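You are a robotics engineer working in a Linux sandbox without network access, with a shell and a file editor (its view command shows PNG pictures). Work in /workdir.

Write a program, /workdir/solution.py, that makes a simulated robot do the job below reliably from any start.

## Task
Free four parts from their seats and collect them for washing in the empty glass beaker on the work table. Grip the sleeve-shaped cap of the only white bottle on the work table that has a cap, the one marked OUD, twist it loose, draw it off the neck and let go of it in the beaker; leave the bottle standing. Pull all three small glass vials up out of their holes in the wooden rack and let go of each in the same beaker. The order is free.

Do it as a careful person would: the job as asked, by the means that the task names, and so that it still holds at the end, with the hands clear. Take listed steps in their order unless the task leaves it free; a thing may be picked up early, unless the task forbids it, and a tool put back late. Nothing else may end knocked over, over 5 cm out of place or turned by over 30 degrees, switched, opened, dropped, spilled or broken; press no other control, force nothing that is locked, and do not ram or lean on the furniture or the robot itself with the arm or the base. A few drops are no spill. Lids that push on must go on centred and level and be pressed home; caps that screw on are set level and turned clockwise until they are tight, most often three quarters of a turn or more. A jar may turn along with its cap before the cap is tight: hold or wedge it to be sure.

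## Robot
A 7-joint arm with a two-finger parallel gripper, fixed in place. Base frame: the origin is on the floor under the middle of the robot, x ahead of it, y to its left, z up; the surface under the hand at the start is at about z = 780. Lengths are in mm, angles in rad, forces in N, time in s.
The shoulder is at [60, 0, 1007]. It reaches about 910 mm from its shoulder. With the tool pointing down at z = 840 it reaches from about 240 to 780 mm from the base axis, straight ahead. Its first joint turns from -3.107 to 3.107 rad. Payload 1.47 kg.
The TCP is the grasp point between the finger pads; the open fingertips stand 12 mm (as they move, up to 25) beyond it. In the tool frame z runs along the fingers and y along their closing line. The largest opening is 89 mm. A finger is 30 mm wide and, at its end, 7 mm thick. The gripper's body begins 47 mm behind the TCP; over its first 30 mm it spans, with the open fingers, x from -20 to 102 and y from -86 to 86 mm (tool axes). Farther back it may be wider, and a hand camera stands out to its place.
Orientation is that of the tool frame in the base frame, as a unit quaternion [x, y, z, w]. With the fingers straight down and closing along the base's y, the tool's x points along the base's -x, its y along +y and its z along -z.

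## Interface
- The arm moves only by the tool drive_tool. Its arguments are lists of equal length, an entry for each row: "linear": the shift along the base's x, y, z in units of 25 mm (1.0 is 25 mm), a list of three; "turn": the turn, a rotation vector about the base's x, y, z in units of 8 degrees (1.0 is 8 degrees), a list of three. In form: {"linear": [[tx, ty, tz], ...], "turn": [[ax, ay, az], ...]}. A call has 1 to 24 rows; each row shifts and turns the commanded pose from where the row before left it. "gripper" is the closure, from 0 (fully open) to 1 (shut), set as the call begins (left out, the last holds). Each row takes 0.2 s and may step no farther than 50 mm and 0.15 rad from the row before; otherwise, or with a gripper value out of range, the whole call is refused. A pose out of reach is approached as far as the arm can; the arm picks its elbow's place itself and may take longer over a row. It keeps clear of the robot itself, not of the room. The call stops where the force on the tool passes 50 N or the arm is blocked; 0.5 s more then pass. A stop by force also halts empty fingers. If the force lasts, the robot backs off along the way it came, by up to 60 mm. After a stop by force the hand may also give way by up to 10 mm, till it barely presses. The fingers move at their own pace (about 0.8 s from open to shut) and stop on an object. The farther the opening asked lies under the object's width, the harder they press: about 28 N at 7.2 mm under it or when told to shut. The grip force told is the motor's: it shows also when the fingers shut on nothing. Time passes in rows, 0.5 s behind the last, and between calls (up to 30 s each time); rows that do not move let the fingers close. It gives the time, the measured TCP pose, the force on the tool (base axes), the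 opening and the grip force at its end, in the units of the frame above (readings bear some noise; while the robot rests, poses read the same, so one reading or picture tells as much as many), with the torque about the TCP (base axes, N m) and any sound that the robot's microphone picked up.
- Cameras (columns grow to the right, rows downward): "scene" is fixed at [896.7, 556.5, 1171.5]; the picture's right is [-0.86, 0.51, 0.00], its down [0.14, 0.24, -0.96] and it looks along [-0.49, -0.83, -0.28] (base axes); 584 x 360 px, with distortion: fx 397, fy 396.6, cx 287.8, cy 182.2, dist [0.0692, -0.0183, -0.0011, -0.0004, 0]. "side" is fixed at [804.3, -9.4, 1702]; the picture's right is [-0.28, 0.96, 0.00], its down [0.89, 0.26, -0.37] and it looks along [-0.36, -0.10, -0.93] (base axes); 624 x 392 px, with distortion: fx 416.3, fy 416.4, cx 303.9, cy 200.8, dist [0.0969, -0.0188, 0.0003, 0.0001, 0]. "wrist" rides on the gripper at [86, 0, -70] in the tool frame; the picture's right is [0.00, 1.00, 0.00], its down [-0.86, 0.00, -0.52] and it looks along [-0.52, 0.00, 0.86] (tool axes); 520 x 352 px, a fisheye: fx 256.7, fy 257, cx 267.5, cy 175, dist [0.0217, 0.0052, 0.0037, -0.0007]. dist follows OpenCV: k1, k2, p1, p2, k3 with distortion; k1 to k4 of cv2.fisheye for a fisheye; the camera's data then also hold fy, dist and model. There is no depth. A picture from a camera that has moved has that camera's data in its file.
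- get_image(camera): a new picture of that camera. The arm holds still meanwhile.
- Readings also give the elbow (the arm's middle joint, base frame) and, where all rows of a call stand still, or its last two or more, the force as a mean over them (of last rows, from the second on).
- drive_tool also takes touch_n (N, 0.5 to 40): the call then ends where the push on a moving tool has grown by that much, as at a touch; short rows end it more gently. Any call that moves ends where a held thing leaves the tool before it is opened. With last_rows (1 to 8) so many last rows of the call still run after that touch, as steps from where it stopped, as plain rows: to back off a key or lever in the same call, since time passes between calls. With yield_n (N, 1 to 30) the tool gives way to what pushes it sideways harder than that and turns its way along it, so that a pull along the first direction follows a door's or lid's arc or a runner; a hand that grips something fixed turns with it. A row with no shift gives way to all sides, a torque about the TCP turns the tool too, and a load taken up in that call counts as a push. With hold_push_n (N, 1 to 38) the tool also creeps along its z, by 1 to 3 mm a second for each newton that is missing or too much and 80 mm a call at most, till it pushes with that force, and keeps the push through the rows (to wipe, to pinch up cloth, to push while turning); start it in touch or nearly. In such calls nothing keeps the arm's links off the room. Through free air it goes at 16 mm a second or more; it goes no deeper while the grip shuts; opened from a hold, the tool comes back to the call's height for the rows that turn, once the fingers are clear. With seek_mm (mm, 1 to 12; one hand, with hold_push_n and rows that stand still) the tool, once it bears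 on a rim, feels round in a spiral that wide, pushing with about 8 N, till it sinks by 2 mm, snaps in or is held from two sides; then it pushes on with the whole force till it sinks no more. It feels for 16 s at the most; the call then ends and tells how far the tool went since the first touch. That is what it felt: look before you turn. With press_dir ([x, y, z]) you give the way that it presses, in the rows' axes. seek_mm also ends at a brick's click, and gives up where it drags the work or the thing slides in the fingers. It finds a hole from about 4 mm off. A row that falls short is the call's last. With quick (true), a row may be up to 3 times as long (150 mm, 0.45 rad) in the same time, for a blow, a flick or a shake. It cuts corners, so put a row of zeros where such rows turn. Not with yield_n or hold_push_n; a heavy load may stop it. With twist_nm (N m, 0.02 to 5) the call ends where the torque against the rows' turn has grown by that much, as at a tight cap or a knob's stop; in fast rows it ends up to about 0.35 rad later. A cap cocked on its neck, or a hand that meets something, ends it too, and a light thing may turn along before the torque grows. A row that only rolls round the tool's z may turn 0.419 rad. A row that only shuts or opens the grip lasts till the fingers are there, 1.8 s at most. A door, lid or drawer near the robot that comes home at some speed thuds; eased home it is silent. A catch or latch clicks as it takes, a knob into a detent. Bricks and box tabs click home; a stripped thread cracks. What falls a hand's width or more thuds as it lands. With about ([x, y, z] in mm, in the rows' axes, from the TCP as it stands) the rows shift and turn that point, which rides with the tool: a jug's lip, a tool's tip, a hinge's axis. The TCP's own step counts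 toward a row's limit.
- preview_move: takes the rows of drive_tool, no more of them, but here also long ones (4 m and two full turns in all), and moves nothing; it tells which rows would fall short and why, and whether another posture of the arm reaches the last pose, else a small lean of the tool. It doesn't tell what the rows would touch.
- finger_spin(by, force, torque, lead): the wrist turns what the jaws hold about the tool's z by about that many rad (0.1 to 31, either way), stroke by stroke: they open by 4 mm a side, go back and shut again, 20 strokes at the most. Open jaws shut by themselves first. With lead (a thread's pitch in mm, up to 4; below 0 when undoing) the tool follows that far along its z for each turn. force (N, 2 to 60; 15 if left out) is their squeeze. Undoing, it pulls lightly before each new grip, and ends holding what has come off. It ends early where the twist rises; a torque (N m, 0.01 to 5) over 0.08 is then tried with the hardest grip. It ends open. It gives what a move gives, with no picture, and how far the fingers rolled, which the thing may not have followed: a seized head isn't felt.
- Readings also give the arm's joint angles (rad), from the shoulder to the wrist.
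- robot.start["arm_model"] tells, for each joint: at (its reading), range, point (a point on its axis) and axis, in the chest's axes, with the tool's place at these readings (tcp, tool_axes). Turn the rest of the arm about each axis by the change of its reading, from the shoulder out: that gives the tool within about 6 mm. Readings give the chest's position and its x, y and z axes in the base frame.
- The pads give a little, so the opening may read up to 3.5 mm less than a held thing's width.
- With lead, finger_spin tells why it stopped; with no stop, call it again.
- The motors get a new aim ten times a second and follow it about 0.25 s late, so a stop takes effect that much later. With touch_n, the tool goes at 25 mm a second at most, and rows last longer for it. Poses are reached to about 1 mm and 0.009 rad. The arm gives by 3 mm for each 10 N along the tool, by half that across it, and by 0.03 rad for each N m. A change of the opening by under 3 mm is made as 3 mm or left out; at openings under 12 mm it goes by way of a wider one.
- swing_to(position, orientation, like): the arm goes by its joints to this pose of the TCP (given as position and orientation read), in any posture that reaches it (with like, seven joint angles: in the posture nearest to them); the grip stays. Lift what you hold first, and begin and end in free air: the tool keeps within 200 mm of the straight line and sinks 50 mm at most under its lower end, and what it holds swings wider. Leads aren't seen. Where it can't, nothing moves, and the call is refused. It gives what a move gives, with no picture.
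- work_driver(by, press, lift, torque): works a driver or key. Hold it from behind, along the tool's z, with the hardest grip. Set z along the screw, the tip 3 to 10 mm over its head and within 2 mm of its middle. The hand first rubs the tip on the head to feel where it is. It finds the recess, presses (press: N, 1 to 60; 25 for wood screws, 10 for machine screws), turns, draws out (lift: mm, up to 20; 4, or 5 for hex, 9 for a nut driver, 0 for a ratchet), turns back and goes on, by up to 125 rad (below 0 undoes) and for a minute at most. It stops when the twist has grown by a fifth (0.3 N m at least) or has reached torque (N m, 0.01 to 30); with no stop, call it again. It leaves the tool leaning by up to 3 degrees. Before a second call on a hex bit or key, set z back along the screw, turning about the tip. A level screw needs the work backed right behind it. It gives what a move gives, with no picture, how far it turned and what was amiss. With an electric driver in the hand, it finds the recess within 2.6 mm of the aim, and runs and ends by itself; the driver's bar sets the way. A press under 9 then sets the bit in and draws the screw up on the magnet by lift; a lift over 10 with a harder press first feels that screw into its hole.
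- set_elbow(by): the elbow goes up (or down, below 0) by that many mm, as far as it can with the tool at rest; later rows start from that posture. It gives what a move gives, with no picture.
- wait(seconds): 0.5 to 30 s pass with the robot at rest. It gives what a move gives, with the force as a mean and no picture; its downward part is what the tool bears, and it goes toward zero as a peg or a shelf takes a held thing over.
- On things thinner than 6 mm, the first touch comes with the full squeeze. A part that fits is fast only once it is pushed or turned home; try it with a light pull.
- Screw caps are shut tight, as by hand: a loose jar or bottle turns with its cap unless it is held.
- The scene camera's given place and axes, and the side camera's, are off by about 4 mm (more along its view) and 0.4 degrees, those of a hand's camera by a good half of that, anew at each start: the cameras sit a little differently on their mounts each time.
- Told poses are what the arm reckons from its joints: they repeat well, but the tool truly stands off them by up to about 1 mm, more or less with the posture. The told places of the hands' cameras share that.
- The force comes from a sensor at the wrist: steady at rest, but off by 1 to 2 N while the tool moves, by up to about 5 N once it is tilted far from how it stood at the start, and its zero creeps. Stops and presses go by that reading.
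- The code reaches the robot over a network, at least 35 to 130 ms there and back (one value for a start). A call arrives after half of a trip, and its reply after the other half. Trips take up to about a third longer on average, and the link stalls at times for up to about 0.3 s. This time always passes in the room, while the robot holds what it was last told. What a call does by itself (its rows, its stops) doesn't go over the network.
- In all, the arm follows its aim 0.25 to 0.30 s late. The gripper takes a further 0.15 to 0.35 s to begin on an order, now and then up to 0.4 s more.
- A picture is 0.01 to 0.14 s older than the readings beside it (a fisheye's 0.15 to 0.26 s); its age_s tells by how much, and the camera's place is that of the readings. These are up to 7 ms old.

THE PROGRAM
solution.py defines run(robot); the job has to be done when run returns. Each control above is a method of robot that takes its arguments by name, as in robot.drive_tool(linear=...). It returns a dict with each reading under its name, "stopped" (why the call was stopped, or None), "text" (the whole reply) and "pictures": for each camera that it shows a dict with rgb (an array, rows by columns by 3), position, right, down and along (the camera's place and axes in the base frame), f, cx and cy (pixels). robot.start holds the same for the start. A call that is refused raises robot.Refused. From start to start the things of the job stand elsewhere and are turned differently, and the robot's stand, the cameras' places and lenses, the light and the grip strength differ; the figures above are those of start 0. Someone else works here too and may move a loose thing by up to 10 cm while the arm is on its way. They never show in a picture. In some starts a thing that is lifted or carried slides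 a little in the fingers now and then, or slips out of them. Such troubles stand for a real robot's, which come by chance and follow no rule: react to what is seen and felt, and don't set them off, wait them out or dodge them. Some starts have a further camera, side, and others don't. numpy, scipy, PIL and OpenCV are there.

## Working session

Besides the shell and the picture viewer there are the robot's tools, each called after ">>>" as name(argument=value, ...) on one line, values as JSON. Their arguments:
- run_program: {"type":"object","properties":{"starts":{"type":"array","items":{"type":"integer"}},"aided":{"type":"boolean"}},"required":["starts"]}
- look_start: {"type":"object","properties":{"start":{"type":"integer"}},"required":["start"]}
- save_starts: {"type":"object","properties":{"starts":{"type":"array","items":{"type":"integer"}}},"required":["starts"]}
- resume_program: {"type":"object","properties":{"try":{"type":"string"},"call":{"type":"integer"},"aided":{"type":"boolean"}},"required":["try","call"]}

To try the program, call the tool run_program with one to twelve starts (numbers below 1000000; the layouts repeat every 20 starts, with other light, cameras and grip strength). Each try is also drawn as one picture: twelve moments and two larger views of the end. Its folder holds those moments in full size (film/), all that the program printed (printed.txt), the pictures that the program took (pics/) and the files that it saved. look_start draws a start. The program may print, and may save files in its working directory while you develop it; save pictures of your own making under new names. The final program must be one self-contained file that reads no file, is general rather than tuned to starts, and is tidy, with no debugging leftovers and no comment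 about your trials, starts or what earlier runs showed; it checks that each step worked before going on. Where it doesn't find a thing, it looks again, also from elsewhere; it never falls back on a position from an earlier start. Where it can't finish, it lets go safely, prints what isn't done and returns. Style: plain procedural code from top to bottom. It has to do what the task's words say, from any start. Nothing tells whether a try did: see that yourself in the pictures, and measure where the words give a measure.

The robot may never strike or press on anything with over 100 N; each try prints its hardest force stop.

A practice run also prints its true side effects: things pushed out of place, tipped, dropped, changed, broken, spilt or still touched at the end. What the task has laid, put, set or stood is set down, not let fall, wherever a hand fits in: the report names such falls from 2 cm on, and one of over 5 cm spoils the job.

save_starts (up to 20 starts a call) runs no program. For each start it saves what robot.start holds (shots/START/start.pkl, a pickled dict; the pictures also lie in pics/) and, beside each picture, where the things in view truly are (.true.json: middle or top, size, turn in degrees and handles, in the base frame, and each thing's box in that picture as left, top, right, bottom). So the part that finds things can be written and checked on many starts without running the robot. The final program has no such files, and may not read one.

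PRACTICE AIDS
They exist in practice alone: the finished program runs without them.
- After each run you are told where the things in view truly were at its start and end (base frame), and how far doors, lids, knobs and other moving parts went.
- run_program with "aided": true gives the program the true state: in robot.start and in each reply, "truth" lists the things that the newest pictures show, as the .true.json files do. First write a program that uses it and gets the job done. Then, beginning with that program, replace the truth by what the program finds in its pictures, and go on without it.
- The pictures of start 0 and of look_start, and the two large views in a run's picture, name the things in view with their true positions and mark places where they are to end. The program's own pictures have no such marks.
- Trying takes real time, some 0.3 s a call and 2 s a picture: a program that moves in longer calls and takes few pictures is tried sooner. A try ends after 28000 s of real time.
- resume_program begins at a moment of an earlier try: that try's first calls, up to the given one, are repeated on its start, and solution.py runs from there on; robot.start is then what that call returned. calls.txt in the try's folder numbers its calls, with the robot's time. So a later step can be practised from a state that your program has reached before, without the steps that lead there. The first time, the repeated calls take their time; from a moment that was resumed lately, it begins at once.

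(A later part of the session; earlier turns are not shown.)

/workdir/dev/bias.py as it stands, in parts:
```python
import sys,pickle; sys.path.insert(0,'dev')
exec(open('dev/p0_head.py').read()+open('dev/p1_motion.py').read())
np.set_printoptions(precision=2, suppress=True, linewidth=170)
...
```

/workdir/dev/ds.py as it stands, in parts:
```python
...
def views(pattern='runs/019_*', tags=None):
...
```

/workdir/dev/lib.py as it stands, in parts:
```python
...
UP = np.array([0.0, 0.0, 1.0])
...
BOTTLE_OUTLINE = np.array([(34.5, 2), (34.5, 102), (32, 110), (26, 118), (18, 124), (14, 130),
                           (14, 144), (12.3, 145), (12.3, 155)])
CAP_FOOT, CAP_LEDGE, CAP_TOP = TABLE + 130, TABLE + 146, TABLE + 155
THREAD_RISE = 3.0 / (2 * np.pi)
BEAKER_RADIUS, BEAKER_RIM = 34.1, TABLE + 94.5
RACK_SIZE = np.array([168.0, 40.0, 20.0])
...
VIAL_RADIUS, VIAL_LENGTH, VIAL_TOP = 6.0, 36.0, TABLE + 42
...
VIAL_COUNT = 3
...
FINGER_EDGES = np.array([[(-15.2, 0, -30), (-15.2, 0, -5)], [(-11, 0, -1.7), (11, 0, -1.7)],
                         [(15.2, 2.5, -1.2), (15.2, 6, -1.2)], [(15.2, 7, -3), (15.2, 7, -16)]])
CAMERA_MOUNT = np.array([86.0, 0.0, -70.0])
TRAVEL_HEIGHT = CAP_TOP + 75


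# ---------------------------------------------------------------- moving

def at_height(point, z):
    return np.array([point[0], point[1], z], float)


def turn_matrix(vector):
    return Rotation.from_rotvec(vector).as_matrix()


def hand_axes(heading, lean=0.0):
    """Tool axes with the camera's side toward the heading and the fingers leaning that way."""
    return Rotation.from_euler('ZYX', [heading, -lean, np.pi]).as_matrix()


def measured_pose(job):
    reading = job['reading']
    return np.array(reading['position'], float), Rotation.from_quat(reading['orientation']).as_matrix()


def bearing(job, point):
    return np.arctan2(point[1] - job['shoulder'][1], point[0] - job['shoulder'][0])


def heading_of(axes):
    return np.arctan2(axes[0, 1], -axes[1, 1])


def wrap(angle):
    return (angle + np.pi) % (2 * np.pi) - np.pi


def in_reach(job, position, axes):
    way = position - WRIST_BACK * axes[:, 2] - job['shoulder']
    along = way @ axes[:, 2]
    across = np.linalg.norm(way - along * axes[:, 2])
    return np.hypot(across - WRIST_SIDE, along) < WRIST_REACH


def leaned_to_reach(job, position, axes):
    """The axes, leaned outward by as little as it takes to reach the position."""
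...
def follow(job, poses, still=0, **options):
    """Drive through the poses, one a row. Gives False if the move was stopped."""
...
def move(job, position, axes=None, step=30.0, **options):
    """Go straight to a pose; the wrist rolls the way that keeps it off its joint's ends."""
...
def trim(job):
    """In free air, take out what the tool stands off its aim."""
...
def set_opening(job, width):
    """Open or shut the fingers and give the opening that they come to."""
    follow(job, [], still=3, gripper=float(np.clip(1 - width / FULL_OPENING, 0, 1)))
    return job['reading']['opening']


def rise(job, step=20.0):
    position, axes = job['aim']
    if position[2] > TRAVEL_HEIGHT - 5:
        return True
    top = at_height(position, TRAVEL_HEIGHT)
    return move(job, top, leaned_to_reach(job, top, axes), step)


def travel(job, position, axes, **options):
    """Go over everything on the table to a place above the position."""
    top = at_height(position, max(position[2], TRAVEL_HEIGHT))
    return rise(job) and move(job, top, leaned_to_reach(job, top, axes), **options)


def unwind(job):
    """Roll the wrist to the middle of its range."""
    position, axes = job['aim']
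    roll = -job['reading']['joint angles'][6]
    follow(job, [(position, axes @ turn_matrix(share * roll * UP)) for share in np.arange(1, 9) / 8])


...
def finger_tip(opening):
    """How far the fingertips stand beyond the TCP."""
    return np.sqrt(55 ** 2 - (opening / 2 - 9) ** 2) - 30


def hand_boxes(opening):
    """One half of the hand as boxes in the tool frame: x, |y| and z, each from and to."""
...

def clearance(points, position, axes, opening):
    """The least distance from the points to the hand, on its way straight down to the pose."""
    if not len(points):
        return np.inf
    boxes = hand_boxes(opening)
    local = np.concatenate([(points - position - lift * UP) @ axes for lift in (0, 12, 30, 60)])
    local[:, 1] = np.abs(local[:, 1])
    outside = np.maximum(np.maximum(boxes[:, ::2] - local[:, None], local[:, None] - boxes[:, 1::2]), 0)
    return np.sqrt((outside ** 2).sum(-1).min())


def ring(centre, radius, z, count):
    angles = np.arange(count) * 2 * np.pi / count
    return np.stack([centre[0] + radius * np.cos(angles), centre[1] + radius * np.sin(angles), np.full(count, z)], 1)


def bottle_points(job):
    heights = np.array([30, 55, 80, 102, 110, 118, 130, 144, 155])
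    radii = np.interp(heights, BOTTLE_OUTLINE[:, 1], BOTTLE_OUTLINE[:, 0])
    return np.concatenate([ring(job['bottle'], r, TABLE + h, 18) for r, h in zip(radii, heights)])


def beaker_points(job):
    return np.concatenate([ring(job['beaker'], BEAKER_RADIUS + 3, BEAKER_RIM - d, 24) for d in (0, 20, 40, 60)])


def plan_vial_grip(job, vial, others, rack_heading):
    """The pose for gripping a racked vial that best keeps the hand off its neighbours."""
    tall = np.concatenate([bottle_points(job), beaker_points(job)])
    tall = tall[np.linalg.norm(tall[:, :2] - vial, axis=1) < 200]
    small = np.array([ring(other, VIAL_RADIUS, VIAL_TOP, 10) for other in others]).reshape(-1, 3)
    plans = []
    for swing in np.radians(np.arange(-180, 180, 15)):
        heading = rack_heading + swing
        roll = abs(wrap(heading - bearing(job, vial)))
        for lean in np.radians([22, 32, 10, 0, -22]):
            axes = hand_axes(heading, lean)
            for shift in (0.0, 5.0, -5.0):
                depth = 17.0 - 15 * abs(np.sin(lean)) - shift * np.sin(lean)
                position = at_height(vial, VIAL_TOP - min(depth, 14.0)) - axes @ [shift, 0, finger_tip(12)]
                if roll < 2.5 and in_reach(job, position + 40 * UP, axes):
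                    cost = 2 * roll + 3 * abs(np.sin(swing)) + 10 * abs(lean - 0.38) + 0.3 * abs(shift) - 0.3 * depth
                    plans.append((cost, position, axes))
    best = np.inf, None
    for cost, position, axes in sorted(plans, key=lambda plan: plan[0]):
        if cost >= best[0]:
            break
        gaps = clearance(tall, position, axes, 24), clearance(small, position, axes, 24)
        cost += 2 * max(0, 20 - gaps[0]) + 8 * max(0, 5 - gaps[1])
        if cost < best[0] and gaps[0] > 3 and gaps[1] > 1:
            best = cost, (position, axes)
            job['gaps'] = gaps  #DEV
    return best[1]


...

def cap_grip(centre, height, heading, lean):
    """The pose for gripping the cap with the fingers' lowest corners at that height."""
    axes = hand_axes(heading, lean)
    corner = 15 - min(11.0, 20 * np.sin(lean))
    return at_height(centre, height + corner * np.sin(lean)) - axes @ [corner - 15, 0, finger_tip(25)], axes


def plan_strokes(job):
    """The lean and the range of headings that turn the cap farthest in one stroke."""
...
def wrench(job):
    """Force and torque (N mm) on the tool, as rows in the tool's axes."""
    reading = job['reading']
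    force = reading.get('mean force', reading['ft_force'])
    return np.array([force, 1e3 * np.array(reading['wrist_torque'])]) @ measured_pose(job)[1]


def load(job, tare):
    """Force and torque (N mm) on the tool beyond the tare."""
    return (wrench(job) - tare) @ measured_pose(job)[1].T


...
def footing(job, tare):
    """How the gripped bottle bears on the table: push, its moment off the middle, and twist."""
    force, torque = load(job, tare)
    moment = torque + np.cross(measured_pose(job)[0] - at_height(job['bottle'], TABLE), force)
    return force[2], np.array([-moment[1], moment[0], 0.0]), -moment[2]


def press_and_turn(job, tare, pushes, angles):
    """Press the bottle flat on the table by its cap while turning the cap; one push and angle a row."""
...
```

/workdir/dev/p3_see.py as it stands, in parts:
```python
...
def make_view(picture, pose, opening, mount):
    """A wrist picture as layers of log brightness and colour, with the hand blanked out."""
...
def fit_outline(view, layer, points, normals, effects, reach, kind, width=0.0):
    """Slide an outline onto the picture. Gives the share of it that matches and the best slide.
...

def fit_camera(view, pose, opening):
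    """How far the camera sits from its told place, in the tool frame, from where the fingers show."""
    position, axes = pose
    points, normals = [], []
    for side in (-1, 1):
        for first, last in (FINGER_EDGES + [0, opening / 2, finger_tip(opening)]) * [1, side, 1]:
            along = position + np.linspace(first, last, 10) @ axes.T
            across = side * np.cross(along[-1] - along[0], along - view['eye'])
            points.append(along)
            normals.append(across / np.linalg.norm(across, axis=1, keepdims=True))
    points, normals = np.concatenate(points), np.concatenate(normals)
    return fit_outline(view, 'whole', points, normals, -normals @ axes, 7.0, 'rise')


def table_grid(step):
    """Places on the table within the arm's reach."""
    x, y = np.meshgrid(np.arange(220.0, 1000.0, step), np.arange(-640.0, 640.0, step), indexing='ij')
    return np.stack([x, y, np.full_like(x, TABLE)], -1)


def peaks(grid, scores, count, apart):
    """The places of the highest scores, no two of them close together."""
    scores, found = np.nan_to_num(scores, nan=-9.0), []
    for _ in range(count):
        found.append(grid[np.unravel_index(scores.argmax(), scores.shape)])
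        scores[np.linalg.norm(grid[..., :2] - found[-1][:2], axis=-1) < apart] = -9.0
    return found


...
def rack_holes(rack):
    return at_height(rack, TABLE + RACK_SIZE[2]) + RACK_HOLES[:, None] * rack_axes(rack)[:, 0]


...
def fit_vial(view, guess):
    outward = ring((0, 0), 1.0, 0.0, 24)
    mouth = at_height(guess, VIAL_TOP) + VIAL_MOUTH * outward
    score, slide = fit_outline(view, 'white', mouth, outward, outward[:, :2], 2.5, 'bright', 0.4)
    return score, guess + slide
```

```bash
cd /workdir && for d in runs/019_*; do echo -n "$d: "; grep '^pt' $d/trace.txt | sed -E 's/^pt \[ *([-0-9.]+) +([-0-9.]+) +([-0-9.]+) *\].* tw (-?[0-9]+) .*/\3:\4/' | tr '\n' ' '; echo; done; head -40 runs/019_start6/trace.txt; grep -h '##' runs/019_*/trace.txt | cut -c1-250 | head -20; grep -h lift runs/019_*/printed.txt
```

```text
runs/019_start1: 15.7:0 21.7:10 22.9:60 21.2:50 22.9:50 21.4:50 23.:50 0.8:10 15.:11 21.5:-10 23.7:40 22.:40 21.7:49 21.4:9 23.1:0 -0.1:0 
runs/019_start10: 16.2:26 21.2:24 18.9:30 21.6:36 20.4:37 23.4:23 0.3:0 15.4:-1 21.2:47 22.1:69 21.3:63 22.:37 22.6:44 -1.1:-10 15.4:58 21.7:64 20.6:57 21.7:22 0.8:19 
runs/019_start11: 14.9:-10 22.1:10 21.5:40 21.1:50 22.4:50 20.7:29 23.2:50 0.2:0 16.8:11 21.8:-10 23.1:40 22.6:40 20.7:39 23.:10 21.6:10 0.5:0 
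runs/019_start13: 14.4:0 22.4:10 20.4:40 22.2:50 22.:41 21.7:41 22.5:41 0.6:0 14.2:10 22.6:-10 21.7:40 23.2:49 21.9:39 21.7:-1 22.1:9 0.2:-12 
runs/019_start2: 15.2:28 21.7:-67 18.6:-75 22.9:1 21.6:39 0.8:38 15.7:17 21.6:-18 21.2:-73 21.1:24 22.1:73 0.8:29 14.5:-1 21.5:14 21.1:-67 21.8:81 21.7:75 2.3:7 15.4:-8 21.5:43 20.6:-52 22.5:22 21.4:12 2.6:38 15.2:9 21.4:5 21.8:-16 0.6:-13 
runs/019_start3: 16.4:-10 21.7:0 22.9:40 21.7:20 22.8:40 21.6:40 22.3:40 1.9:10 16.8:10 20.6:0 23.6:40 22.1:40 21.8:40 21.3:-20 22.7:11 2.4:0 
runs/019_start4: 14.9:-1 21.6:10 20.2:40 24.:50 23.4:40 23.4:30 22.:50 -1.:0 16.1:10 21.3:10 22.2:40 22.4:50 23.7:50 23.1:10 21.7:10 0.7:9 
runs/019_start6: 14.4:44 22.1:-14 19.2:6 21.7:-12 23.2:9 -0.2:-41 15.2:-27 21.1:17 21.1:-26 21.3:-32 23.4:-12 -0.7:-66 15.6:-6 21.2:21 20.8:-7 21.2:-28 22.5:-38 0.6:-23 15.4:2 20.7:-8 21.9:-22 0.6:-4 
runs/019_start7: 16.2:0 20.4:10 23.:49 21.4:50 23.5:50 21.1:50 22.5:51 0.2:10 16.:10 20.5:0 21.7:40 23.:40 21.4:40 23.8:0 20.4:0 0.5:-10 
runs/019_start9: 17.:0 21.8:10 21.1:30 23.1:50 23.1:40 23.7:40 22.9:39 -1.4:-10 14.9:0 21.9:10 21.1:39 23.3:50 23.:50 22.8:19 23.2:19 -0.2:0 
grip [ 35.   -73.63  52.42] 24.0
pt [ 2.6  0.3 14.4] cop [-39.  -2.] tw 44 z 956.0 o 24.0 h -74 cap -89.0 922.0 bot -89.0 0 [1.4 0.1] 
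pt [ 3.  -0.2 22.1] cop [-30.  -2.] tw -14 z 955.9 o 24.0 h -74 cap -89.0 922.0 bot -89.0 0 [0.7 0.2] 
pt [-3.1  0.8 19.2] cop [26.  3.] tw 6 z 955.1 o 24.3 h -28 cap -47.0 923.0 bot -89.0 0 [0.9 0.5] 
pt [-1.6  1.  21.7] cop [ 9. -4.] tw -12 z 955.9 o 24.3 h 18 cap -1.0 923.0 bot -88.0 0 [1.  0.1] 
pt [ 3.2 -1.8 23.2] cop [-27.  12.] tw 9 z 956.4 o 24.3 h 52 cap 34.0 923.0 bot -88.0 0 [0.5 0.5] 
pt [-0.1 -0.6 -0.2] cop [ 0. 33.] tw -41 z 957.3 o 24.3 h 52 cap 34.0 924.0 bot -88.0 0 [ 1.5 -0.3] 
grip [ 35.   -73.63  52.42] 24.0
pt [ 2.3  0.2 15.2] cop [-30.  -1.] tw -27 z 957.0 o 24.0 h -73 cap 34.0 923.0 bot -88.0 0 [1. 0.] 
pt [ 3.3 -0.4 21.1] cop [-30.   7.] tw 17 z 956.9 o 24.0 h -73 cap 34.0 923.0 bot -88.0 0 [0.3 0.1] 
pt [-2.3  2.  21.1] cop [ 13. -19.] tw -26 z 957.7 o 24.0 h -28 cap 80.0 924.0 bot -87.0 0 [0.4 0.4] 
pt [-0.5 -0.4 21.3] cop [6. 2.] tw -32 z 958.5 o 24.0 h 18 cap 125.0 924.0 bot -87.0 0 [ 0.6 -0. ] 
pt [ 1.1 -1.9 23.4] cop [-7.  8.] tw -12 z 958.9 o 24.0 h 52 cap 160.0 924.0 bot -87.0 0 [ 0.6 -0. ] 
pt [ 0.5 -1.3 -0.7] cop [-19.  41.] tw -66 z 959.0 o 24.0 h 53 cap 160.0 925.0 bot -87.0 0 [ 1.  -0.6] 
grip [ 35.   -73.63  52.42] 24.3
pt [ 2.9 -0.2 15.6] cop [-34.   2.] tw -6 z 958.2 o 24.3 h -73 cap 160.0 924.0 bot -87.0 0 [0.2 0.1] 
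pt [ 2.4 -0.5 21.2] cop [-21.   5.] tw 21 z 958.1 o 24.3 h -73 cap 160.0 924.0 bot -87.0 0 [0.3 0.1] 
pt [-1.8  1.8 20.8] cop [  6. -17.] tw -7 z 958.9 o 24.3 h -28 cap -155.0 925.0 bot -87.0 0 [0.4 0.3] 
pt [-2.1 -0.1 21.2] cop [15.  3.] tw -28 z 959.6 o 24.3 h 18 cap -109.0 925.0 bot -87.0 0 [0.6 0.7] 
pt [ 0.1 -1.9 22.5] cop [-1. 12.] tw -38 z 959.8 o 24.3 h 52 cap -74.0 925.0 bot -87.0 0 [ 0.4 -0.1] 
pt [ 0.3 -0.6  0.6] cop [-5. 32.] tw -23 z 960.0 o 24.3 h 53 cap -74.0 925.0 bot -87.0 0 [ 0.5 -0.2] 
grip [ 35.   -73.63  52.42] 24.8
pt [ 0.4  0.  15.4] cop [-5.  6.] tw 2 z 959.0 o 24.8 h -73 cap -74.0 925.0 bot -87.0 0 [0.4 0.1] 
pt [ 2.1  0.5 20.7] cop [-16.  -4.] tw -8 z 959.0 o 24.8 h -73 cap -74.0 925.0 bot -87.0 0 [0.2 0.1] 
pt [-1.6  1.4 21.9] cop [ 10. -13.] tw -22 z 958.9 o 24.8 h -51 cap -51.0 925.0 bot -87.0 0 [0.6 0.4] 
pt [-0.6 -0.4  0.6] cop [17.  6.] tw -4 z 959.1 o 24.8 h -51 cap -51.0 925.0 bot -87.0 0 [1.1 0.7] 
release [498.3, -185.1, 865.1] 24.3 gap 198
vial [625.  50.] heading 0 lean 22 [ inf 59.6]
  ## ['follow', 'move', 'deliver'] 186.6 [498.3, -184.2, 856.8] 11.1 ["stopped in row 18: the force on the tool changed by as much as was asked; the commanded pose now lies on the row's line, as far along as the tool got"]
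release [498.5, -184.1, 859.9] 11.1 gap 178
vial [703.  50.] heading 0 lean 22 [115.52    inf]
  ## ['follow', 'move', 'deliver'] 223.5 [498.0, -183.5, 858.6] 11.9 ["stopped in row 18: the force on the tool changed by as much as was asked; the commanded pose now lies on the row's line, as far along as the tool got"]
release [498.2, -183.5, 860.6] 11.9 gap 178
  ## ['follow', 'move', 'deliver'] 161.1 [653.8, -32.5, 858.2] 11.9 ["stopped in row 18: the force on the tool changed by as much as was asked; the commanded pose now lies on the row's line, as far along as the tool got"]
  ## ['follow', 'move', 'deliver'] 200.7 [655.0, -33.3, 865.5] 11.9 ["stopped in row 18: the force on the tool changed by as much as was asked; the commanded pose now lies on the row's line, as far along as the tool got"]
  ## ['follow', 'move', 'deliver'] 238.9 [654.6, -33.4, 893.9] 11.9 ["stopped in row 12: the force on the tool changed by as much as was asked; the commanded pose now lies on the row's line, as far along as the tool got"]
  ## ['follow', 'move', 'deliver'] 174.0 [629.7, -133.5, 858.7] 12.0 ["stopped in row 18: the force on the tool changed by as much as was asked; the commanded pose now lies on the row's line, as far along as the tool got"]
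  ## ['follow', 'move', 'deliver'] 212.7 [630.6, -132.7, 858.0] 12.0 ["stopped in row 18: the force on the tool changed by as much as was asked; the commanded pose now lies on the row's line, as far along as the tool got"]
  ## ['follow', 'move', 'deliver'] 248.8 [630.8, -132.9, 893.0] 11.5 ["stopped in row 12: the force on the tool changed by as much as was asked; the commanded pose now lies on the row's line, as far along as the tool got"]
  ## ['follow', 'move', 'deliver'] 194.5 [653.6, -191.9, 894.6] 12.1 ["stopped in row 12: the force on the tool changed by as much as was asked; the commanded pose now lies on the row's line, as far along as the tool got"]
  ## ['follow', 'move', 'deliver'] 232.8 [652.9, -192.2, 894.4] 12.1 ["stopped in row 12: the force on the tool changed by as much as was asked; the commanded pose now lies on the row's line, as far along as the tool got"]
  ## ['follow', 'move', 'deliver'] 161.3 [469.9, -330.0, 859.0] 12.0 ["stopped in row 18: the force on the tool changed by as much as was asked; the commanded pose now lies on the row's line, as far along as the tool got"]
  ## ['follow', 'move', 'deliver'] 201.1 [468.9, -329.6, 858.4] 12.0 ["stopped in row 18: the force on the tool changed by as much as was asked; the commanded pose now lies on the row's line, as far along as the tool got"]
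  ## ['follow', 'move', 'deliver'] 239.6 [469.0, -328.9, 894.7] 12.0 ["stopped in row 12: the force on the tool changed by as much as was asked; the commanded pose now lies on the row's line, as far along as the tool got"]
  ## ['follow', 'move', 'deliver'] 175.6 [518.1, -137.3, 921.9] 24.4 ["stopped in row 4: the force on the tool changed by as much as was asked; the commanded pose now lies on the row's line, as far along as the tool got"]
  ## ['follow', 'move', 'deliver'] 249.3 [533.1, -111.8, 868.7] 12.1 ["stopped in row 17: the force on the tool changed by as much as was asked; the commanded pose now lies on the row's line, as far along as the tool got"]
  ## ['follow', 'move', 'deliver'] 286.7 [532.8, -111.4, 868.0] 12.1 ["stopped in row 18: the force on the tool changed by as much as was asked; the commanded pose now lies on the row's line, as far along as the tool got"]
  ## ['follow', 'move', 'deliver'] 159.5 [615.4, -275.5, 859.2] 12.1 ["stopped in row 18: the force on the tool changed by as much as was asked; the commanded pose now lies on the row's line, as far along as the tool got"]
  ## ['follow', 'move', 'deliver'] 201.3 [615.3, -274.8, 859.4] 12.1 ["stopped in row 18: the force on the tool changed by as much as was asked; the commanded pose now lies on the row's line, as far along as the tool got"]
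  ## ['follow', 'move', 'deliver'] 241.7 [614.7, -275.4, 891.1] 12.1 ["stopped in row 12: the force on the tool changed by as much as was asked; the commanded pose now lies on the row's line, as far along as the tool got"]
  ## ['follow', 'move', 'deliver'] 159.6 [459.9, -147.6, 859.0] 11.6 ["stopped in row 18: the force on the tool changed by as much as was asked; the commanded pose now lies on the row's line, as far along as the tool got"]
  ## ['follow', 'move', 'deliver'] 197.4 [460.5, -147.0, 866.0] 11.6 ["stopped in row 18: the force on the tool changed by as much as was asked; the commanded pose now lies on the row's line, as far along as the tool got"]
  ## ['follow', 'move', 'deliver'] 235.9 [459.1, -146.8, 866.5] 11.2 ["stopped in row 18: the force on the tool changed by as much as was asked; the commanded pose now lies on the row's line, as far along as the tool got"]
lift 0 [ 0.1  -0.14 -0.22] 24.5
lift 5 [-0.21 -0.32 -0.47] 24.5
lift 0 [ 0.64 -0.56 -0.09] 24.8
lift 0 [0.05 0.09 0.11] 24.8
lift 28 [ 0.52 -0.55  0.06] 24.4
lift 0 [0.1 0.8 0.1] 24.8
lift 0 [-0.03 -0.01 -0.23] 24.4
lift 15 [-0.66  0.3  -0.03] 24.3
lift 0 [ 0.02 -0.09 -0.15] 24.5
lift 0 [-0.23  0.64  0.23] 24.1
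```

```bash
cd /workdir/dev && OMP_NUM_THREADS=1 python3 - <<'E'
from ds import *
from lib import *
seen=set()
for e,v in views('runs/019_*',['survey']):
    if e['run'] in seen: continue
    seen.add(e['run']); p,a=e['pose']
    print(e['run'],(np.array(e['pic']['position'])-p)@a,e['mount'],np.array(e['pic']['along'])@a,e['pic']['f'],e['pic']['cx'],e['pic']['cy'])
E
```

```text
019_start1 [ 85.91  -1.31 -71.28] [ 84.83   2.04 -68.4 ] [-0.52 -0.    0.86] 256.7 267.5 175.0
019_start10 [ 86.65   1.29 -71.15] [ 81.77  -0.73 -70.15] [-0.52 -0.    0.86] 256.7 267.5 175.0
019_start11 [ 86.27  -0.8  -71.22] [ 85.56   0.73 -67.52] [-0.52  0.    0.86] 256.7 267.5 175.0
019_start13 [ 87.14  -1.11 -69.96] [ 86.     0.29 -73.94] [-0.52  0.    0.86] 256.7 267.5 175.0
019_start2 [ 87.06   1.   -70.44] [ 82.94  -1.6  -70.44] [-0.52 -0.    0.86] 256.7 267.5 175.0
019_start3 [ 86.15   1.2  -71.09] [ 86.58  -3.65 -71.31] [-0.52  0.    0.86] 256.7 267.5 175.0
019_start4 [ 87.19   0.69 -70.57] [ 84.1   -0.88 -72.04] [-0.52  0.    0.86] 256.7 267.5 175.0
019_start6 [ 85.65   0.6  -71.59] [ 87.02   1.02 -73.94] [-0.52 -0.    0.86] 256.7 267.5 175.0
019_start7 [ 85.63  -0.9  -71.56] [ 83.96   1.31 -67.23] [-0.52 -0.    0.86] 256.7 267.5 175.0
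019_start9 [ 85.64   1.1  -71.71] [ 82.79  -0.44 -68.98] [-0.52 -0.    0.86] 256.7 267.5 175.0
```

```bash
cd /workdir/dev && cp p4_job.py old_p4_job_aided.py && cp p1_motion.py old_p1_motion.py && python3 - <<'E'
s=open('p1_motion.py').read()
a=s.index('def plan_vial_grip('); b=s.index('def cap_grip(')
s=s[:a]+'''def roomiest(plans, obstacles, opening):
    """Of plans given as (cost, position, axes), the best pose that keeps the hand off the obstacles.

    An obstacle is given as (points, gap that is needed, gap that is wished for).
    """
    best = np.inf, None
    for cost, position, axes in sorted(plans, key=lambda plan: plan[0]):
        if cost >= best[0]:
            break
        for points, needed, wished in obstacles:
            gap = clearance(points, position, axes, opening)
            cost += 40 * max(0, 1 - gap / wished) if gap > needed else np.inf
        if cost < best[0]:
            best = cost, (position, axes)
    return best[1]


def plan_vial_grip(job, vial, others):
    """A pose for gripping a racked vial: if it can be, aslant and near the pads' lower corner."""
    plans = []
    for swing in np.radians(np.arange(-180, 180, 15)):
        heading = job['rack'][2] + swing
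        roll = abs(wrap(heading - bearing(job, vial)))
        for lean in np.radians([22, 32, 42, 10, 0, -22]):
            axes = hand_axes(heading, lean)
            for shift in (-9.0, -4.0, 4.0, 9.0):
                depth = min(17.0 - 15 * abs(np.sin(lean)) - shift * np.sin(lean), 14.0)
                position = at_height(vial, VIAL_TOP - depth) - axes @ [shift, 0, finger_tip(12)]
                if roll < 2.5 and depth > 9 and in_reach(job, position + 40 * UP, axes):
                    foot = abs(shift - (VIAL_LENGTH - depth) * np.sin(lean))
                    plans.append((2 * roll + 3 * abs(np.sin(swing)) + 10 * abs(lean - 0.38) + 0.4 * max(0, 17 - foot),
                                  position, axes))
    neighbours = np.array([ring(other, VIAL_RADIUS, VIAL_TOP, 10) for other in others]).reshape(-1, 3)
    return roomiest(plans, [(bottle_points(job), 3, 20), (beaker_points(job), 3, 20), (neighbours, 1, 5)], 24)


def plan_release(job, foot, lean, aside):
    """A pose with the fingertips deep in the beaker and the held thing's foot that far aside of its middle.

    The foot is given in the tool frame. Each thing goes to another side of the beaker, and the camera
    stands out over the free table toward the rack.
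    """
    opening = job['reading']['opening'] + 4
    room = max(0.0, np.sqrt(max(0.0, (BEAKER_RADIUS - 4.5) ** 2 - (opening / 2 + 12) ** 2)) - 15)
    free = np.arctan2(*(job['rack'][:2] - job['beaker'])[::-1])
    plans = []
    for heading in bearing(job, job['beaker']) + np.radians(np.arange(-120, 121, 15)):
        wanted = hand_axes(heading, lean)
        axes = leaned_to_reach(job, at_height(job['beaker'], BEAKER_RIM + 50), wanted)
        middle = finger_tip(opening) - RELEASE_DEPTH / 2
        ahead = hand_axes(heading)[:, 0]
        offset = axes @ (foot - middle * UP) @ ahead
        shift = np.clip(np.copysign(aside, offset) - offset, -room - 1, room + 1)
        position = at_height(job['beaker'], BEAKER_RIM - RELEASE_DEPTH / 2) + shift * ahead - middle * axes[:, 2]
        crowding = sum(max(0, 1.1 - abs(wrap(heading - used))) for used in job['used headings'])
        plans.append((3 * abs(wrap(heading - free)) + 8 * crowding + 100 * np.linalg.norm(axes[2] - wanted[2]),
                      position, axes))
    return roomiest(plans, [(bottle_points(job), 2, 30)], opening)


'''+s[b:]
s=s.replace('''    if not len(points):
        return np.inf
    boxes''','''    points = points[np.linalg.norm((points - position)[:, :2], axis=1) < 250]
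    if not len(points):
        return np.inf
    boxes''')
s=s.replace('''def turn_matrix(''','''def apart(first, second):
    """The distance between two places, as seen from above."""
    return np.hypot(first[0] - second[0], first[1] - second[1])


def turn_matrix(''')
open('p1_motion.py','w').write(s)
s=open('p3_see.py').read()
s=s.replace("def peaks(grid, scores, count, apart):","def peaks(grid, scores, count, spacing):").replace("axis=-1) < apart]","axis=-1) < spacing]")
s=s.replace("outward[:, :2], 2.5, 'bright', 0.4)","outward[:, :2], 3.0, 'bright', 0.4)")
open('p3_see.py','w').write(s)
s=open('p0_head.py').read()
s=s.replace("TRAVEL_HEIGHT = CAP_TOP + 75\n","""TRAVEL_HEIGHT = CAP_TOP + 75
RELEASE_DEPTH = 35.0
LOOKOUTS = [[(400, 0, 1150), (400, -260, 1150), (400, 260, 1150)],
            [(480, 400, 1100), (520, 130, 1100), (520, -130, 1100), (480, -400, 1100)],
            [(280, -400, 1100), (320, -130, 1100), (320, 130, 1100), (280, 400, 1100)]]
""").replace("THREAD_RISE = 3.0 / (2 * np.pi)\n","THREAD_RISE, THREAD_TURN = 3.0 / (2 * np.pi), 7.0\n")
open('p0_head.py','w').write(s)
E
cat > p4_job.py <<'E'


# ---------------------------------------------------------------- finding things

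# For each thing: how to guess and fit it, and the least score where it was last seen and elsewhere.
FINDERS = dict(beaker=(guess_beaker, fit_beaker, 0.48, 0.52),
               bottle=(guess_bottle, fit_bottle, 0.43, 0.54),
               rack=(guess_rack, fit_rack, 0.45, 0.45),
               vial=(lambda view: [], fit_vial, 0.5, 0.5))


def snapshot(job):
    follow(job, [], still=1)
    reply = job['robot'].get_image(camera='wrist')
    log_picture(job, reply)  #DEV
    return reply['pictures']['wrist'], measured_pose(job), job['reading']['opening']


def look(job):
    return make_view(*snapshot(job), job['mount'])


def find(job, name, views):
    """Look for a thing all over the views and note its place."""
    guess, fit, _, least = FINDERS[name]
    fits = [fit(view, place) for view in views for place in guess(view)]
    if name == 'bottle' and 'beaker' in job:
        fits = [(score, place) for score, place in fits if apart(place, job['beaker']) > 45]
    score, place = max(fits, key=lambda found: found[0], default=(0.0, None))
    seen(job, 'find', name, score, place)  #DEV
    if score >= least:
        job[name] = place
    return score >= least


def find_again(job, name, view):
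    """Look for a thing where it was, else all over the view."""
    _, fit, least, _ = FINDERS[name]
    score, place = fit(view, job[name])
    seen(job, 'again', name, score, place)  #DEV
    if score >= least:
        job[name] = place
    return score >= least or find(job, name, [view])


def survey(job, names):
    """Look over the table from high up, and from further places as long as one of the things is missing."""
    for lookouts in LOOKOUTS:
        snapshots = []
        for place in np.array(lookouts, float):
            travel(job, place, hand_axes(place[1] / 2600, 0.8), step=45)
            snapshots.append(snapshot(job))
        if 'mount' not in job:
            job['mount'] = np.median([camera_mount(*taken) for taken in snapshots], 0)
        views = [make_view(*taken, job['mount']) for taken in snapshots]
        job.setdefault('first views', views)
        names = [name for name in names if not find(job, name, views)]
        if not names:
            return True
    return False


def still_there(job, name, tolerance):
    """Take a picture and tell whether a thing is where it was; if it isn't, find its new place."""
    before = job[name]
    if find_again(job, name, look(job)):
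        return apart(job[name], before) < tolerance
    if name != 'vial':
        survey(job, [name])
    return False


def close_in(job, name, pose, gap):
    """Go down to a pose planned for a thing, looking from high up and from that gap that it is still there."""
    (position, axes), planned = pose, job[name]
    if not (travel(job, position, axes) and still_there(job, name, 10)):
        return False
    hover = position + at_height(job[name] - planned, gap)
    if not move(job, hover, leaned_to_reach(job, hover, axes), 8, touch_n=4):
        return False
    trim(job)
    if not still_there(job, name, 4):
        return False
    position = position + at_height(job[name] - planned, 0)
    return move(job, position + gap * UP) and move(job, position, axes, 4, touch_n=3)


def look_down_on(job, place):
    """A view from over a place on the table."""
    heading = bearing(job, place)
    travel(job, at_height(place, TRAVEL_HEIGHT) - 60 * hand_axes(heading)[:, 0], hand_axes(heading, 0.5), gripper=0.0)
    return look(job)


def racked_vials(job):
    """The places of the vials that stand in the rack, the farthest first; None if the rack isn't found."""
    for _ in range(4):
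        before = job['rack']
        view = look_down_on(job, before)
        if not find_again(job, 'rack', view):
            survey(job, ['rack'])
        elif apart(job['rack'], before) < 30:
            for name in ('beaker', 'bottle'):
                if apart(job[name], job['rack']) < 350:
                    find_again(job, name, view)
            fits = [fit_vial(view, hole[:2]) for hole in rack_holes(job['rack'])]
            note('holes', np.array([f[0] for f in fits]))  #DEV
            vials = [place for score, place in fits if score >= FINDERS['vial'][2]]
            return sorted(vials, key=lambda place: -apart(place, job['shoulder']))
    return None


# ---------------------------------------------------------------- the job

def deliver(job, foot, lean, aside):
    """Carry the held thing into the beaker and let go of it there. Gives False if it is lost on the way."""
    width = job['reading']['opening']
    for attempt in range(8):
        pose = plan_release(job, foot, lean, aside)
        if pose is None:
            survey(job, ['beaker', 'bottle'])
            continue
        arrived = close_in(job, 'beaker', pose, RELEASE_DEPTH + 40)
        if job['reading']['opening'] < width / 2:
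            note('!! LOST', job['reading']['position'])  #DEV
            return False
        short = job['aim'][0][2] - pose[0][2]
        if aside and short < RELEASE_DEPTH + 30:
            job['used headings'].append(heading_of(pose[1]))
        if arrived or short < min(4 + 6 * attempt, RELEASE_DEPTH - 14):
            note('release', attempt, arrived, round(short, 1), job['reading']['position'], job['reading']['opening'], np.degrees([heading_of(pose[1]), np.arcsin(pose[1][2, 0])]))  #DEV
            if not arrived:
                move(job, job['aim'][0] + 2 * UP)
            set_opening(job, job['reading']['opening'] + 5)
            rise(job, 8)
            return still_there(job, 'beaker', 10)
    return False


def foot_in_hand(job, foot):
    position, axes = measured_pose(job)
    return (foot - position) @ axes


def grip_cap(job, height, heading, lean):
    """Grip the cap's narrow upper part. Gives the tare of the force sensor, or None."""
    rise(job)
    set_opening(job, 70)
    if close_in(job, 'bottle', cap_grip(job['bottle'], height, heading, lean), 22):
        follow(job, [], still=4)
        tare = wrench(job)
        width = set_opening(job, 0)
        note('grip', np.degrees([lean, heading]), width)  #DEV
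        if abs(width - 2 * BOTTLE_OUTLINE[-1, 0]) < 1.5:
            return tare
        set_opening(job, 70)
    return None


def turn_cap(job, tare, angle, tight):
    """One stroke, ending with open fingers. Gives how far the cap turned on its neck."""
    turned = 0.0
    going = press_and_turn(job, tare, [4, 8, 12, 16], np.zeros(4)) and press_and_turn(job, tare, [20, 22], [0, 0])
    if going and tight:
        going = press_and_turn(job, tare, np.r_[28, 33, 37, np.full(11, 41), 34, 28, 22, 22],
                               np.r_[np.zeros(4), np.linspace(0.03, 0.8, 14)])
        if going and footing(job, tare)[2] > 150:
            # The bottle has turned along with its cap: turn it back.
            press_and_turn(job, tare, np.full(8, 12), np.linspace(-0.1, -0.8, 8))
            going = False
        turned = 0.8 * going
    while going and turned < angle - 0.05:
        part = min(angle - turned, 0.8)
        going = press_and_turn(job, tare, np.full(8, 22), np.linspace(part / 8, part, 8))
        turned += part * going
    push = footing(job, tare)[0]
    press_and_turn(job, tare, np.linspace(push, -1, 5)[1:], np.zeros(4))
    set_opening(job, 70)
    job['aim'] = measured_pose(job)
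    return turned


def draw_cap(job):
    """Lift the cap off its neck. Gives its foot in the tool frame, or None if it isn't free."""
    heading = bearing(job, job['bottle'])
    lean = next((lean for lean in np.arange(0, 1.3, 0.03)
                 if in_reach(job, *cap_grip(job['bottle'], CAP_LEDGE + 30, heading, lean))), 1.3)
    tare = grip_cap(job, CAP_LEDGE + 4, heading, lean)
    if tare is None:
        return None
    position = job['aim'][0]
    foot = foot_in_hand(job, at_height(job['bottle'], CAP_FOOT + 3))
    for lift in (6, 25):
        move(job, position + lift * UP, step=3, still=4)
        note('lift', lift, load(job, tare)[0], job['reading']['opening'])  #DEV
        if load(job, tare)[0][2] < -1.5:
            # The bottle hangs on the cap: set it down and turn on.
            move(job, position, step=2)
            set_opening(job, 70)
            job['turn wanted'] += 1.6
            return None
    return foot


def collect_cap(job):
    turned, setbacks = 0.0, 0
    job['turn wanted'] = THREAD_TURN
    while setbacks < 10:
        if turned < job['turn wanted'] - 0.1:
            lean, first, last = plan_strokes(job)
            tare = grip_cap(job, CAP_LEDGE + 1 + THREAD_RISE * min(turned, THREAD_TURN), first, lean)
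            angle = 0.0 if tare is None else turn_cap(job, tare, min(last - first, job['turn wanted'] - turned), not turned)
            turned += angle
            setbacks += not angle
            continue
        foot = draw_cap(job)
        if foot is not None:
            lean = np.arcsin(job['aim'][1][2, 0])
            return deliver(job, foot, np.clip(lean - 0.3, 0, 0.3), 0.0) or lost(job)
        setbacks += 1
    return False


def pull_vial(job, vials):
    """Pull one of the vials out of the rack. Gives its foot in the tool frame, or None."""
    for index, vial in enumerate(vials):
        pose = plan_vial_grip(job, vial, vials[:index] + vials[index + 1:])
        if pose is not None:
            break
    else:
        return None
    job['vial'] = vial
    note('vial', vial, np.degrees([heading_of(pose[1]), np.arcsin(pose[1][2, 0])]))  #DEV
    set_opening(job, 24)
    if not close_in(job, 'vial', pose, 35):
        return None
    width = set_opening(job, 0)
    foot = foot_in_hand(job, at_height(job['vial'], VIAL_TOP - VIAL_LENGTH))
    if abs(width - 2 * VIAL_RADIUS) < 3 and move(job, job['aim'][0] + 25 * UP, step=4, touch_n=12):
        return foot
    set_opening(job, 24)
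    return None


def collect_vials(job):
    """Gives how many vials went into the beaker."""
    collected = 0
    for _ in range(4 * VIAL_COUNT):
        vials = racked_vials(job)
        if not vials:
            break
        foot = pull_vial(job, vials)
        if foot is not None:
            lean = np.arcsin(job['aim'][1][2, 0])
            collected += deliver(job, foot, max(0.0, lean - 0.56), 21.0) or lost(job)
    return collected


def lost(job):
    p = job['aim'][0]
    print('!! LOST at', p, job['reading']['opening'])
    job['reading'] = job['robot'].wait(seconds=2); trace(job)
    look_down_on(job, p)
    survey(job, ['beaker'])
    return False


def run(robot):
    job = {'robot': robot, 'reading': robot.start, 'used headings': [],
           'shoulder': np.array(robot.start['chest position']) + robot.start['arm_model']['point'][0]}
    job['aim'] = measured_pose(job)
    begin(job)  #DEV
    unwind(job)
    if survey(job, ['beaker', 'bottle', 'rack']):
        print('cap', collect_cap(job))
        print('vials', collect_vials(job))
        look_down_on(job, job['beaker'])
E
cat > p2_trace.py <<'E'


import pickle, sys, traceback
np.set_printoptions(precision=2, suppress=True, linewidth=170)
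KNOWN = ('mean force','time_s','position','orientation','ft_force','wrist_torque','opening','finger_force','joint','elbow','chest','stops so far')
NAMES = dict(beaker='beaker', bottle='perfume stock bottle', rack='vial rack')
LOG = []
TRUTH = {}
def note(*a):
    with open('trace.txt', 'a') as f: print(*a, file=f)
def upd(job, r):
    for t in r.get('truth') or []:
        if t['name'] in ('beaker', 'perfume stock bottle', 'bottle cap', 'vial rack'):
            c = np.array(t.get('centre', t.get('top')))
            old = TRUTH.get(t['name'])
            if old is not None and t['name'] != 'bottle cap' and np.linalg.norm(c - old['c']) > 8:
                note('!! MOVED', t['name'], old['c'], c, 'at', job['reading']['time_s'], job['reading']['position'])
            TRUTH[t['name']] = dict(t, c=c)
    TRUTH['vials'] = [t for t in r.get('truth') or [] if t['name'] == 'glass vial']
def callers(n):
    out, f = [], sys._getframe(2)
    while f and len(out) < n:
        out.append(f.f_code.co_name); f = f.f_back
    return out
def trace(job):
    r = job['reading']
    upd(job, r)
    names = callers(4)
    LOG.append(dict(kind='move', by=names, aim=job['aim'], r={k: v for k, v in r.items() if k not in ('pictures',)}))
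    extra = [l for l in r['text'].split('\n') if not l.startswith(KNOWN)]
    if extra or r['stopped']:
        note('  ##', names[1:], r['time_s'], r['position'], r['opening'], extra or r['stopped'])
def log_picture(job, r, tag=None, cam='wrist'):
    upd(job, r)
    tag = tag or job.get('tag') or '.'.join(n for n in callers(5) if n not in ('snapshot', 'look', 'run', 'wrapped'))
    if tag.startswith('survey'): tag = 'survey'
    LOG.append(dict(kind='pic', tag=tag, pic=r['pictures'][cam], truth=r.get('truth'), known=dict(TRUTH), pose=measured_pose(job), opening=job['reading']['opening'], time=job['reading']['time_s'],
                    belief={k: job[k] for k in ('beaker', 'bottle', 'rack', 'vial') if k in job}))
def seen(job, how, name, score, place):
    t = TRUTH.get(NAMES.get(name))
    n = sum(e['kind'] == 'pic' for e in LOG) - 1
    note('see', n, job['reading']['time_s'], how, name, round(float(score), 2), place, '' if place is None or name not in job else 'd %.1f' % apart(place, job[name]), '' if t is None or place is None else 'err %.1f' % apart(place, t['c']))
def show(job, tare, tag):
    f = load(job, tare)[0]
    _, off, tw = footing(job, tare)
    b = TRUTH.get('perfume stock bottle', dict(yaw=0, tilt=0, c=np.zeros(3))); c = TRUTH.get('bottle cap', b)
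    note(tag, f.round(1), 'cop', (off[:2] / max(f[2], 5)).round(0), 'tw', round(tw), 'z', job['reading']['position'][2], 'o', job['reading']['opening'], 'h', round(np.degrees(heading_of(measured_pose(job)[1]))), 'cap', c['yaw'], c['c'][2], 'bot', b['yaw'], b['tilt'], (job['bottle'] - b['c'][:2]).round(1), (job['reading']['stopped'] or '')[:40])
def begin(job):
    upd(job, job['robot'].start)
    LOG.append(dict(kind='start', start=job['robot'].start))
E
cat > p9_wrap.py <<'E'


inner_run = run
def run(robot):
    try:
        inner_run(robot)
    finally:
        pickle.dump(LOG, open('log.pkl', 'wb'))
E
cat > mk.sh <<'E'
cd /workdir; cat dev/p0_head.py dev/p1_motion.py dev/p3_see.py dev/p4_job.py dev/p2_trace.py $1 dev/p9_wrap.py > solution.py && python3 dev/undef.py solution.py
E
cat > lib.sh <<'E'
cd /workdir; cat dev/p0_head.py dev/p1_motion.py dev/p3_see.py dev/p4_job.py | grep -v '#DEV' > dev/lib.py
E
cat > undef.py <<'E'
import sys,symtable,builtins,ast
src=open(sys.argv[1]).read(); top=symtable.symtable(src,'s','exec')
G={s.get_name() for s in top.get_symbols() if s.is_assigned() or s.is_imported() or s.is_namespace()}
used=set()
def walk(t):
    for s in t.get_symbols():
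        if s.is_referenced() and (s.is_global() or t is top):
            used.add(s.get_name())
            if s.get_name() not in G and not hasattr(builtins,s.get_name()): print('UNDEFINED',s.get_name(),'in',t.get_name())
        if t is not top and s.is_local() and s.get_name() in G: print('shadow',s.get_name(),'in',t.get_name())
    for c in t.get_children(): walk(c)
walk(top); print('unused',sorted(G-used-{'run'})); print('lines',src.count('\n'),'long',[i+1 for i,l in enumerate(src.split('\n')) if len(l)>120 and '#DEV' not in l][:12])
E
sh mk.sh; sh lib.sh; python3 - <<'E'
import sys; sys.path.insert(0,'/workdir/dev')
from lib import *
import time
np.set_printoptions(precision=1,suppress=True)
job={'shoulder':np.array([60,0,1007.]),'reading':{'opening':12},'rack':np.array([740,50,0.]),'beaker':np.array([632,-55.]),'bottle':np.array([578,-232.]),'used headings':[]}
V=[np.array([x,50.]) for x in (753,727,675)]
for i in range(3):
    t=time.time(); p,a=plan_vial_grip(job,V[i],V[i+1:]); foot=(at_height(V[i],786)-p)@a
    print(p,np.degrees([heading_of(a),np.arcsin(a[2,0])]),foot,time.time()-t)
    p,a=plan_release(job,foot,0,21); job['used headings'].append(heading_of(a)); print('  rel',p-at_height(job['beaker'],0),np.degrees(heading_of(a)),p+a@foot-at_height(job['beaker'],0))
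job['reading']['opening']=24.5
for lean in (0,0.3,0.5,0.8):
    p,a=cap_grip(job['bottle'],CAP_LEDGE+4,0,lean); foot=(at_height(job['bottle'],913)-p)@a
    p,a=plan_release(job,foot,np.clip(lean-.3,0,.3),0); print(lean,foot,'rel',p-at_height(job['beaker'],0),np.degrees(heading_of(a)),p+a@foot-at_height(job['beaker'],0))
E
```

```text
shadow seen in fit_outline
shadow seen in stroke_match
UNDEFINED camera_mount in survey
unused ['CAMERA_MOUNT', 'fit_camera', 'traceback']
lines 902 long [494, 779, 849, 881, 886, 891]
[752.   50.  834.5] [-0. 22.] [-17.2  -0.   45.3] 0.009294271469116211
  rel [ -2.9  -2.4 864.5] 39.50767544287256 [-16.2 -13.4 819.2]
[726.   50.  834.5] [-0. 22.] [-17.2  -0.   45.3] 0.007956743240356445
  rel [  0.6  -3.7 864.5] 99.50767544287257 [  3.5 -20.7 819.2]
[674.3  50.7 834.5] [-45.  22.] [-17.2  -0.   45.3] 0.011809110641479492
  rel [ -3.5   1.3 864.5] -20.492324557127436 [-19.7   7.4 819.2]
0 [ 0.  -0.  41.9] rel [  0.    0.  864.2] -80.49232455712745 [  0.    0.  822.4]
0.3 [-11.7  -0.   43.7] rel [  0.2  -1.  864.2] -80.49232455712745 [ -1.8  10.6 820.6]
0.5 [-19.   -0.   42.1] rel [ -0.1   0.4 864.1] -80.49232455712745 [ -1.8  10.5 819.1]
0.8 [-25.3  -0.   38.7] rel [ -0.2   1.1 863.9] -80.49232455712746 [ -2.3  13.6 819.5]
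```

```bash
cd /workdir/dev && python3 - <<'E'
s=open('p1_motion.py').read()
a=s.index('def plan_release('); b=s.index('def cap_grip(')
s=s[:a]+'''def plan_release(job, foot, lean, aside):
    """A pose with the fingertips deep in the beaker and the held thing's foot that far aside of its middle.

    The foot is given in the tool frame. Each thing goes to another side of the beaker, and the camera
    stands out over the free table toward the rack.
    """
    opening = job['reading']['opening'] + 4
    fingers = finger_points(opening, 10).reshape(-1, 3)
    free = np.arctan2(*(job['rack'][:2] - job['beaker'])[::-1])
    plans = []
    for heading in bearing(job, job['beaker']) + np.radians(np.arange(-120, 121, 15)):
        wanted = hand_axes(heading, lean)
        axes = leaned_to_reach(job, at_height(job['beaker'], BEAKER_RIM + 50), wanted)
        crowding = sum(max(0, 1.1 - abs(wrap(heading - used))) for used in job['used headings'])
        cost = 3 * abs(wrap(heading - free)) + 8 * crowding + 100 * np.linalg.norm(axes[2] - wanted[2])
        centred = (at_height(job['beaker'], BEAKER_RIM - RELEASE_DEPTH / 2)
                   + axes[:, 2] * (RELEASE_DEPTH / 2 - 12 * lean - finger_tip(opening)))
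        for shift in range(-6, 7):
            position = centred + shift * hand_axes(heading)[:, 0]
            points = position + fingers @ axes.T
            spread = apart(points[points[:, 2] < BEAKER_RIM + 1].T, job['beaker']).max()
            miss = abs(apart(position + axes @ foot, job['beaker']) - aside)
            plans.append((cost + 0.3 * miss + max(0, spread + 5 - BEAKER_RADIUS), position, axes))
    return roomiest(plans, [(bottle_points(job), 2, 30)], opening)


'''+s[b:]
s=s.replace('''def clearance(''','''def finger_points(opening, count):
    """Points along the edges of the boxes of both fingers and the palm, box by box, in the tool frame."""
    boxes = [np.stack(np.meshgrid(box[:2], box[2:4], np.linspace(*box[4:], count)), -1).reshape(-1, 3)
             for box in hand_boxes(opening)[:6]]
    return np.concatenate([boxes, np.array(boxes) * [1, -1, 1]])


def clearance(''')
open('p1_motion.py','w').write(s)
s=open('p3_see.py').read()
a=s.index('def fit_camera('); b=s.index('def table_grid(')
s=s[:a]+'''def camera_mount(picture, pose, opening):
    """Where the camera sits in the tool frame, from where its picture shows the open fingers."""
    (position, axes), mount = pose, CAMERA_MOUNT
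    for _ in range(2):
        view = make_view(picture, pose, opening, mount)
        points, normals = [], []
        for side in (-1, 1):
            for first, last in (FINGER_EDGES + [0, opening / 2, finger_tip(opening)]) * [1, side, 1]:
                along = position + np.linspace(first, last, 10) @ axes.T
                across = side * np.cross(along[-1] - along[0], along - view['eye'])
                points.append(along)
                normals.append(across / np.linalg.norm(across, axis=1, keepdims=True))
        points, normals = np.concatenate(points), np.concatenate(normals)
        mount = mount + fit_outline(view, 'whole', points, normals, -normals @ axes, 7.0, 'rise')[1]
    return mount


'''+s[b:]
open('p3_see.py','w').write(s)
for f in ('p2_trace.py','p4_job.py'):
    s=open(f).read(); s=s.replace('seen(job','noted(job'); open(f,'w').write(s)
E
sh mk.sh; sh lib.sh; cat > t_plan.py <<'E'
import sys; sys.path.insert(0,'/workdir/dev')
from lib import *
import time
np.set_printoptions(precision=1,suppress=True)
job={'shoulder':np.array([60,0,1007.]),'reading':{'opening':12},'rack':np.array([740,50,0.]),'beaker':np.array([632,-55.]),'bottle':np.array([578,-232.]),'used headings':[]}
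def spread(p,a,o):
    q=p+finger_points(o,30).reshape(-1,3)@a.T; return apart(q[q[:,2]<BEAKER_RIM].T,job['beaker']).max().round(1)
V=[np.array([x,50.]) for x in (753,727,675)]
for i in range(3):
    p,a=plan_vial_grip(job,V[i],V[i+1:]); foot=(at_height(V[i],786)-p)@a
    print(p,np.degrees([heading_of(a),np.arcsin(a[2,0])]),foot); t=time.time()
    p,a=plan_release(job,foot,0,21); job['used headings'].append(heading_of(a)); print('  rel',p-at_height(job['beaker'],0),np.degrees(heading_of(a)),p+a@foot-at_height(job['beaker'],0),spread(p,a,12),time.time()-t)
job['reading']['opening']=24.5; job['used headings']=[]
for lean in (0,0.3,0.5,0.8):
    p,a=cap_grip(job['bottle'],CAP_LEDGE+4,0,lean); foot=(at_height(job['bottle'],913)-p)@a
    p,a=plan_release(job,foot,np.clip(lean-.3,0,.3),0); print(lean,foot,'rel',p-at_height(job['beaker'],0),np.degrees(heading_of(a)),p+a@foot-at_height(job['beaker'],0),spread(p,a,24.5))
E
python3 t_plan.py
```

```text
unused ['traceback']
lines 914 long [506, 791, 861, 893, 898, 903]
[752.   50.  834.5] [-0. 22.] [-17.2  -0.   45.3]
  rel [ -3.1  -2.5 864.5] 39.50767544287256 [-16.4 -13.5 819.2] 26.9 0.014506816864013672
[726.   50.  834.5] [-0. 22.] [-17.2  -0.   45.3]
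  rel [  0.7  -3.9 864.5] 99.50767544287257 [  3.5 -20.9 819.2] 26.9 0.014882564544677734
[674.3  50.7 834.5] [-45.  22.] [-17.2  -0.   45.3]
  rel [ -3.7   1.4 864.5] -20.492324557127436 [-19.9   7.4 819.2] 26.9 0.014734268188476562
0 [ 0.  -0.  41.9] rel [  0.    0.  864.2] 39.50767544287256 [  0.    0.  822.4] 29.4
0.3 [-11.7  -0.   43.7] rel [  0.    0.  864.2] 39.50767544287256 [ -9.   -7.5 820.6] 29.4
0.5 [-19.   -0.   42.1] rel [  0.8   0.7 866.5] 39.507675442872554 [ -7.1  -5.8 821.4] 30.6
0.8 [-25.3  -0.   38.7] rel [  0.6   0.5 867.4] 39.50767544287256 [ -9.2  -7.6 822.9] 30.7
```

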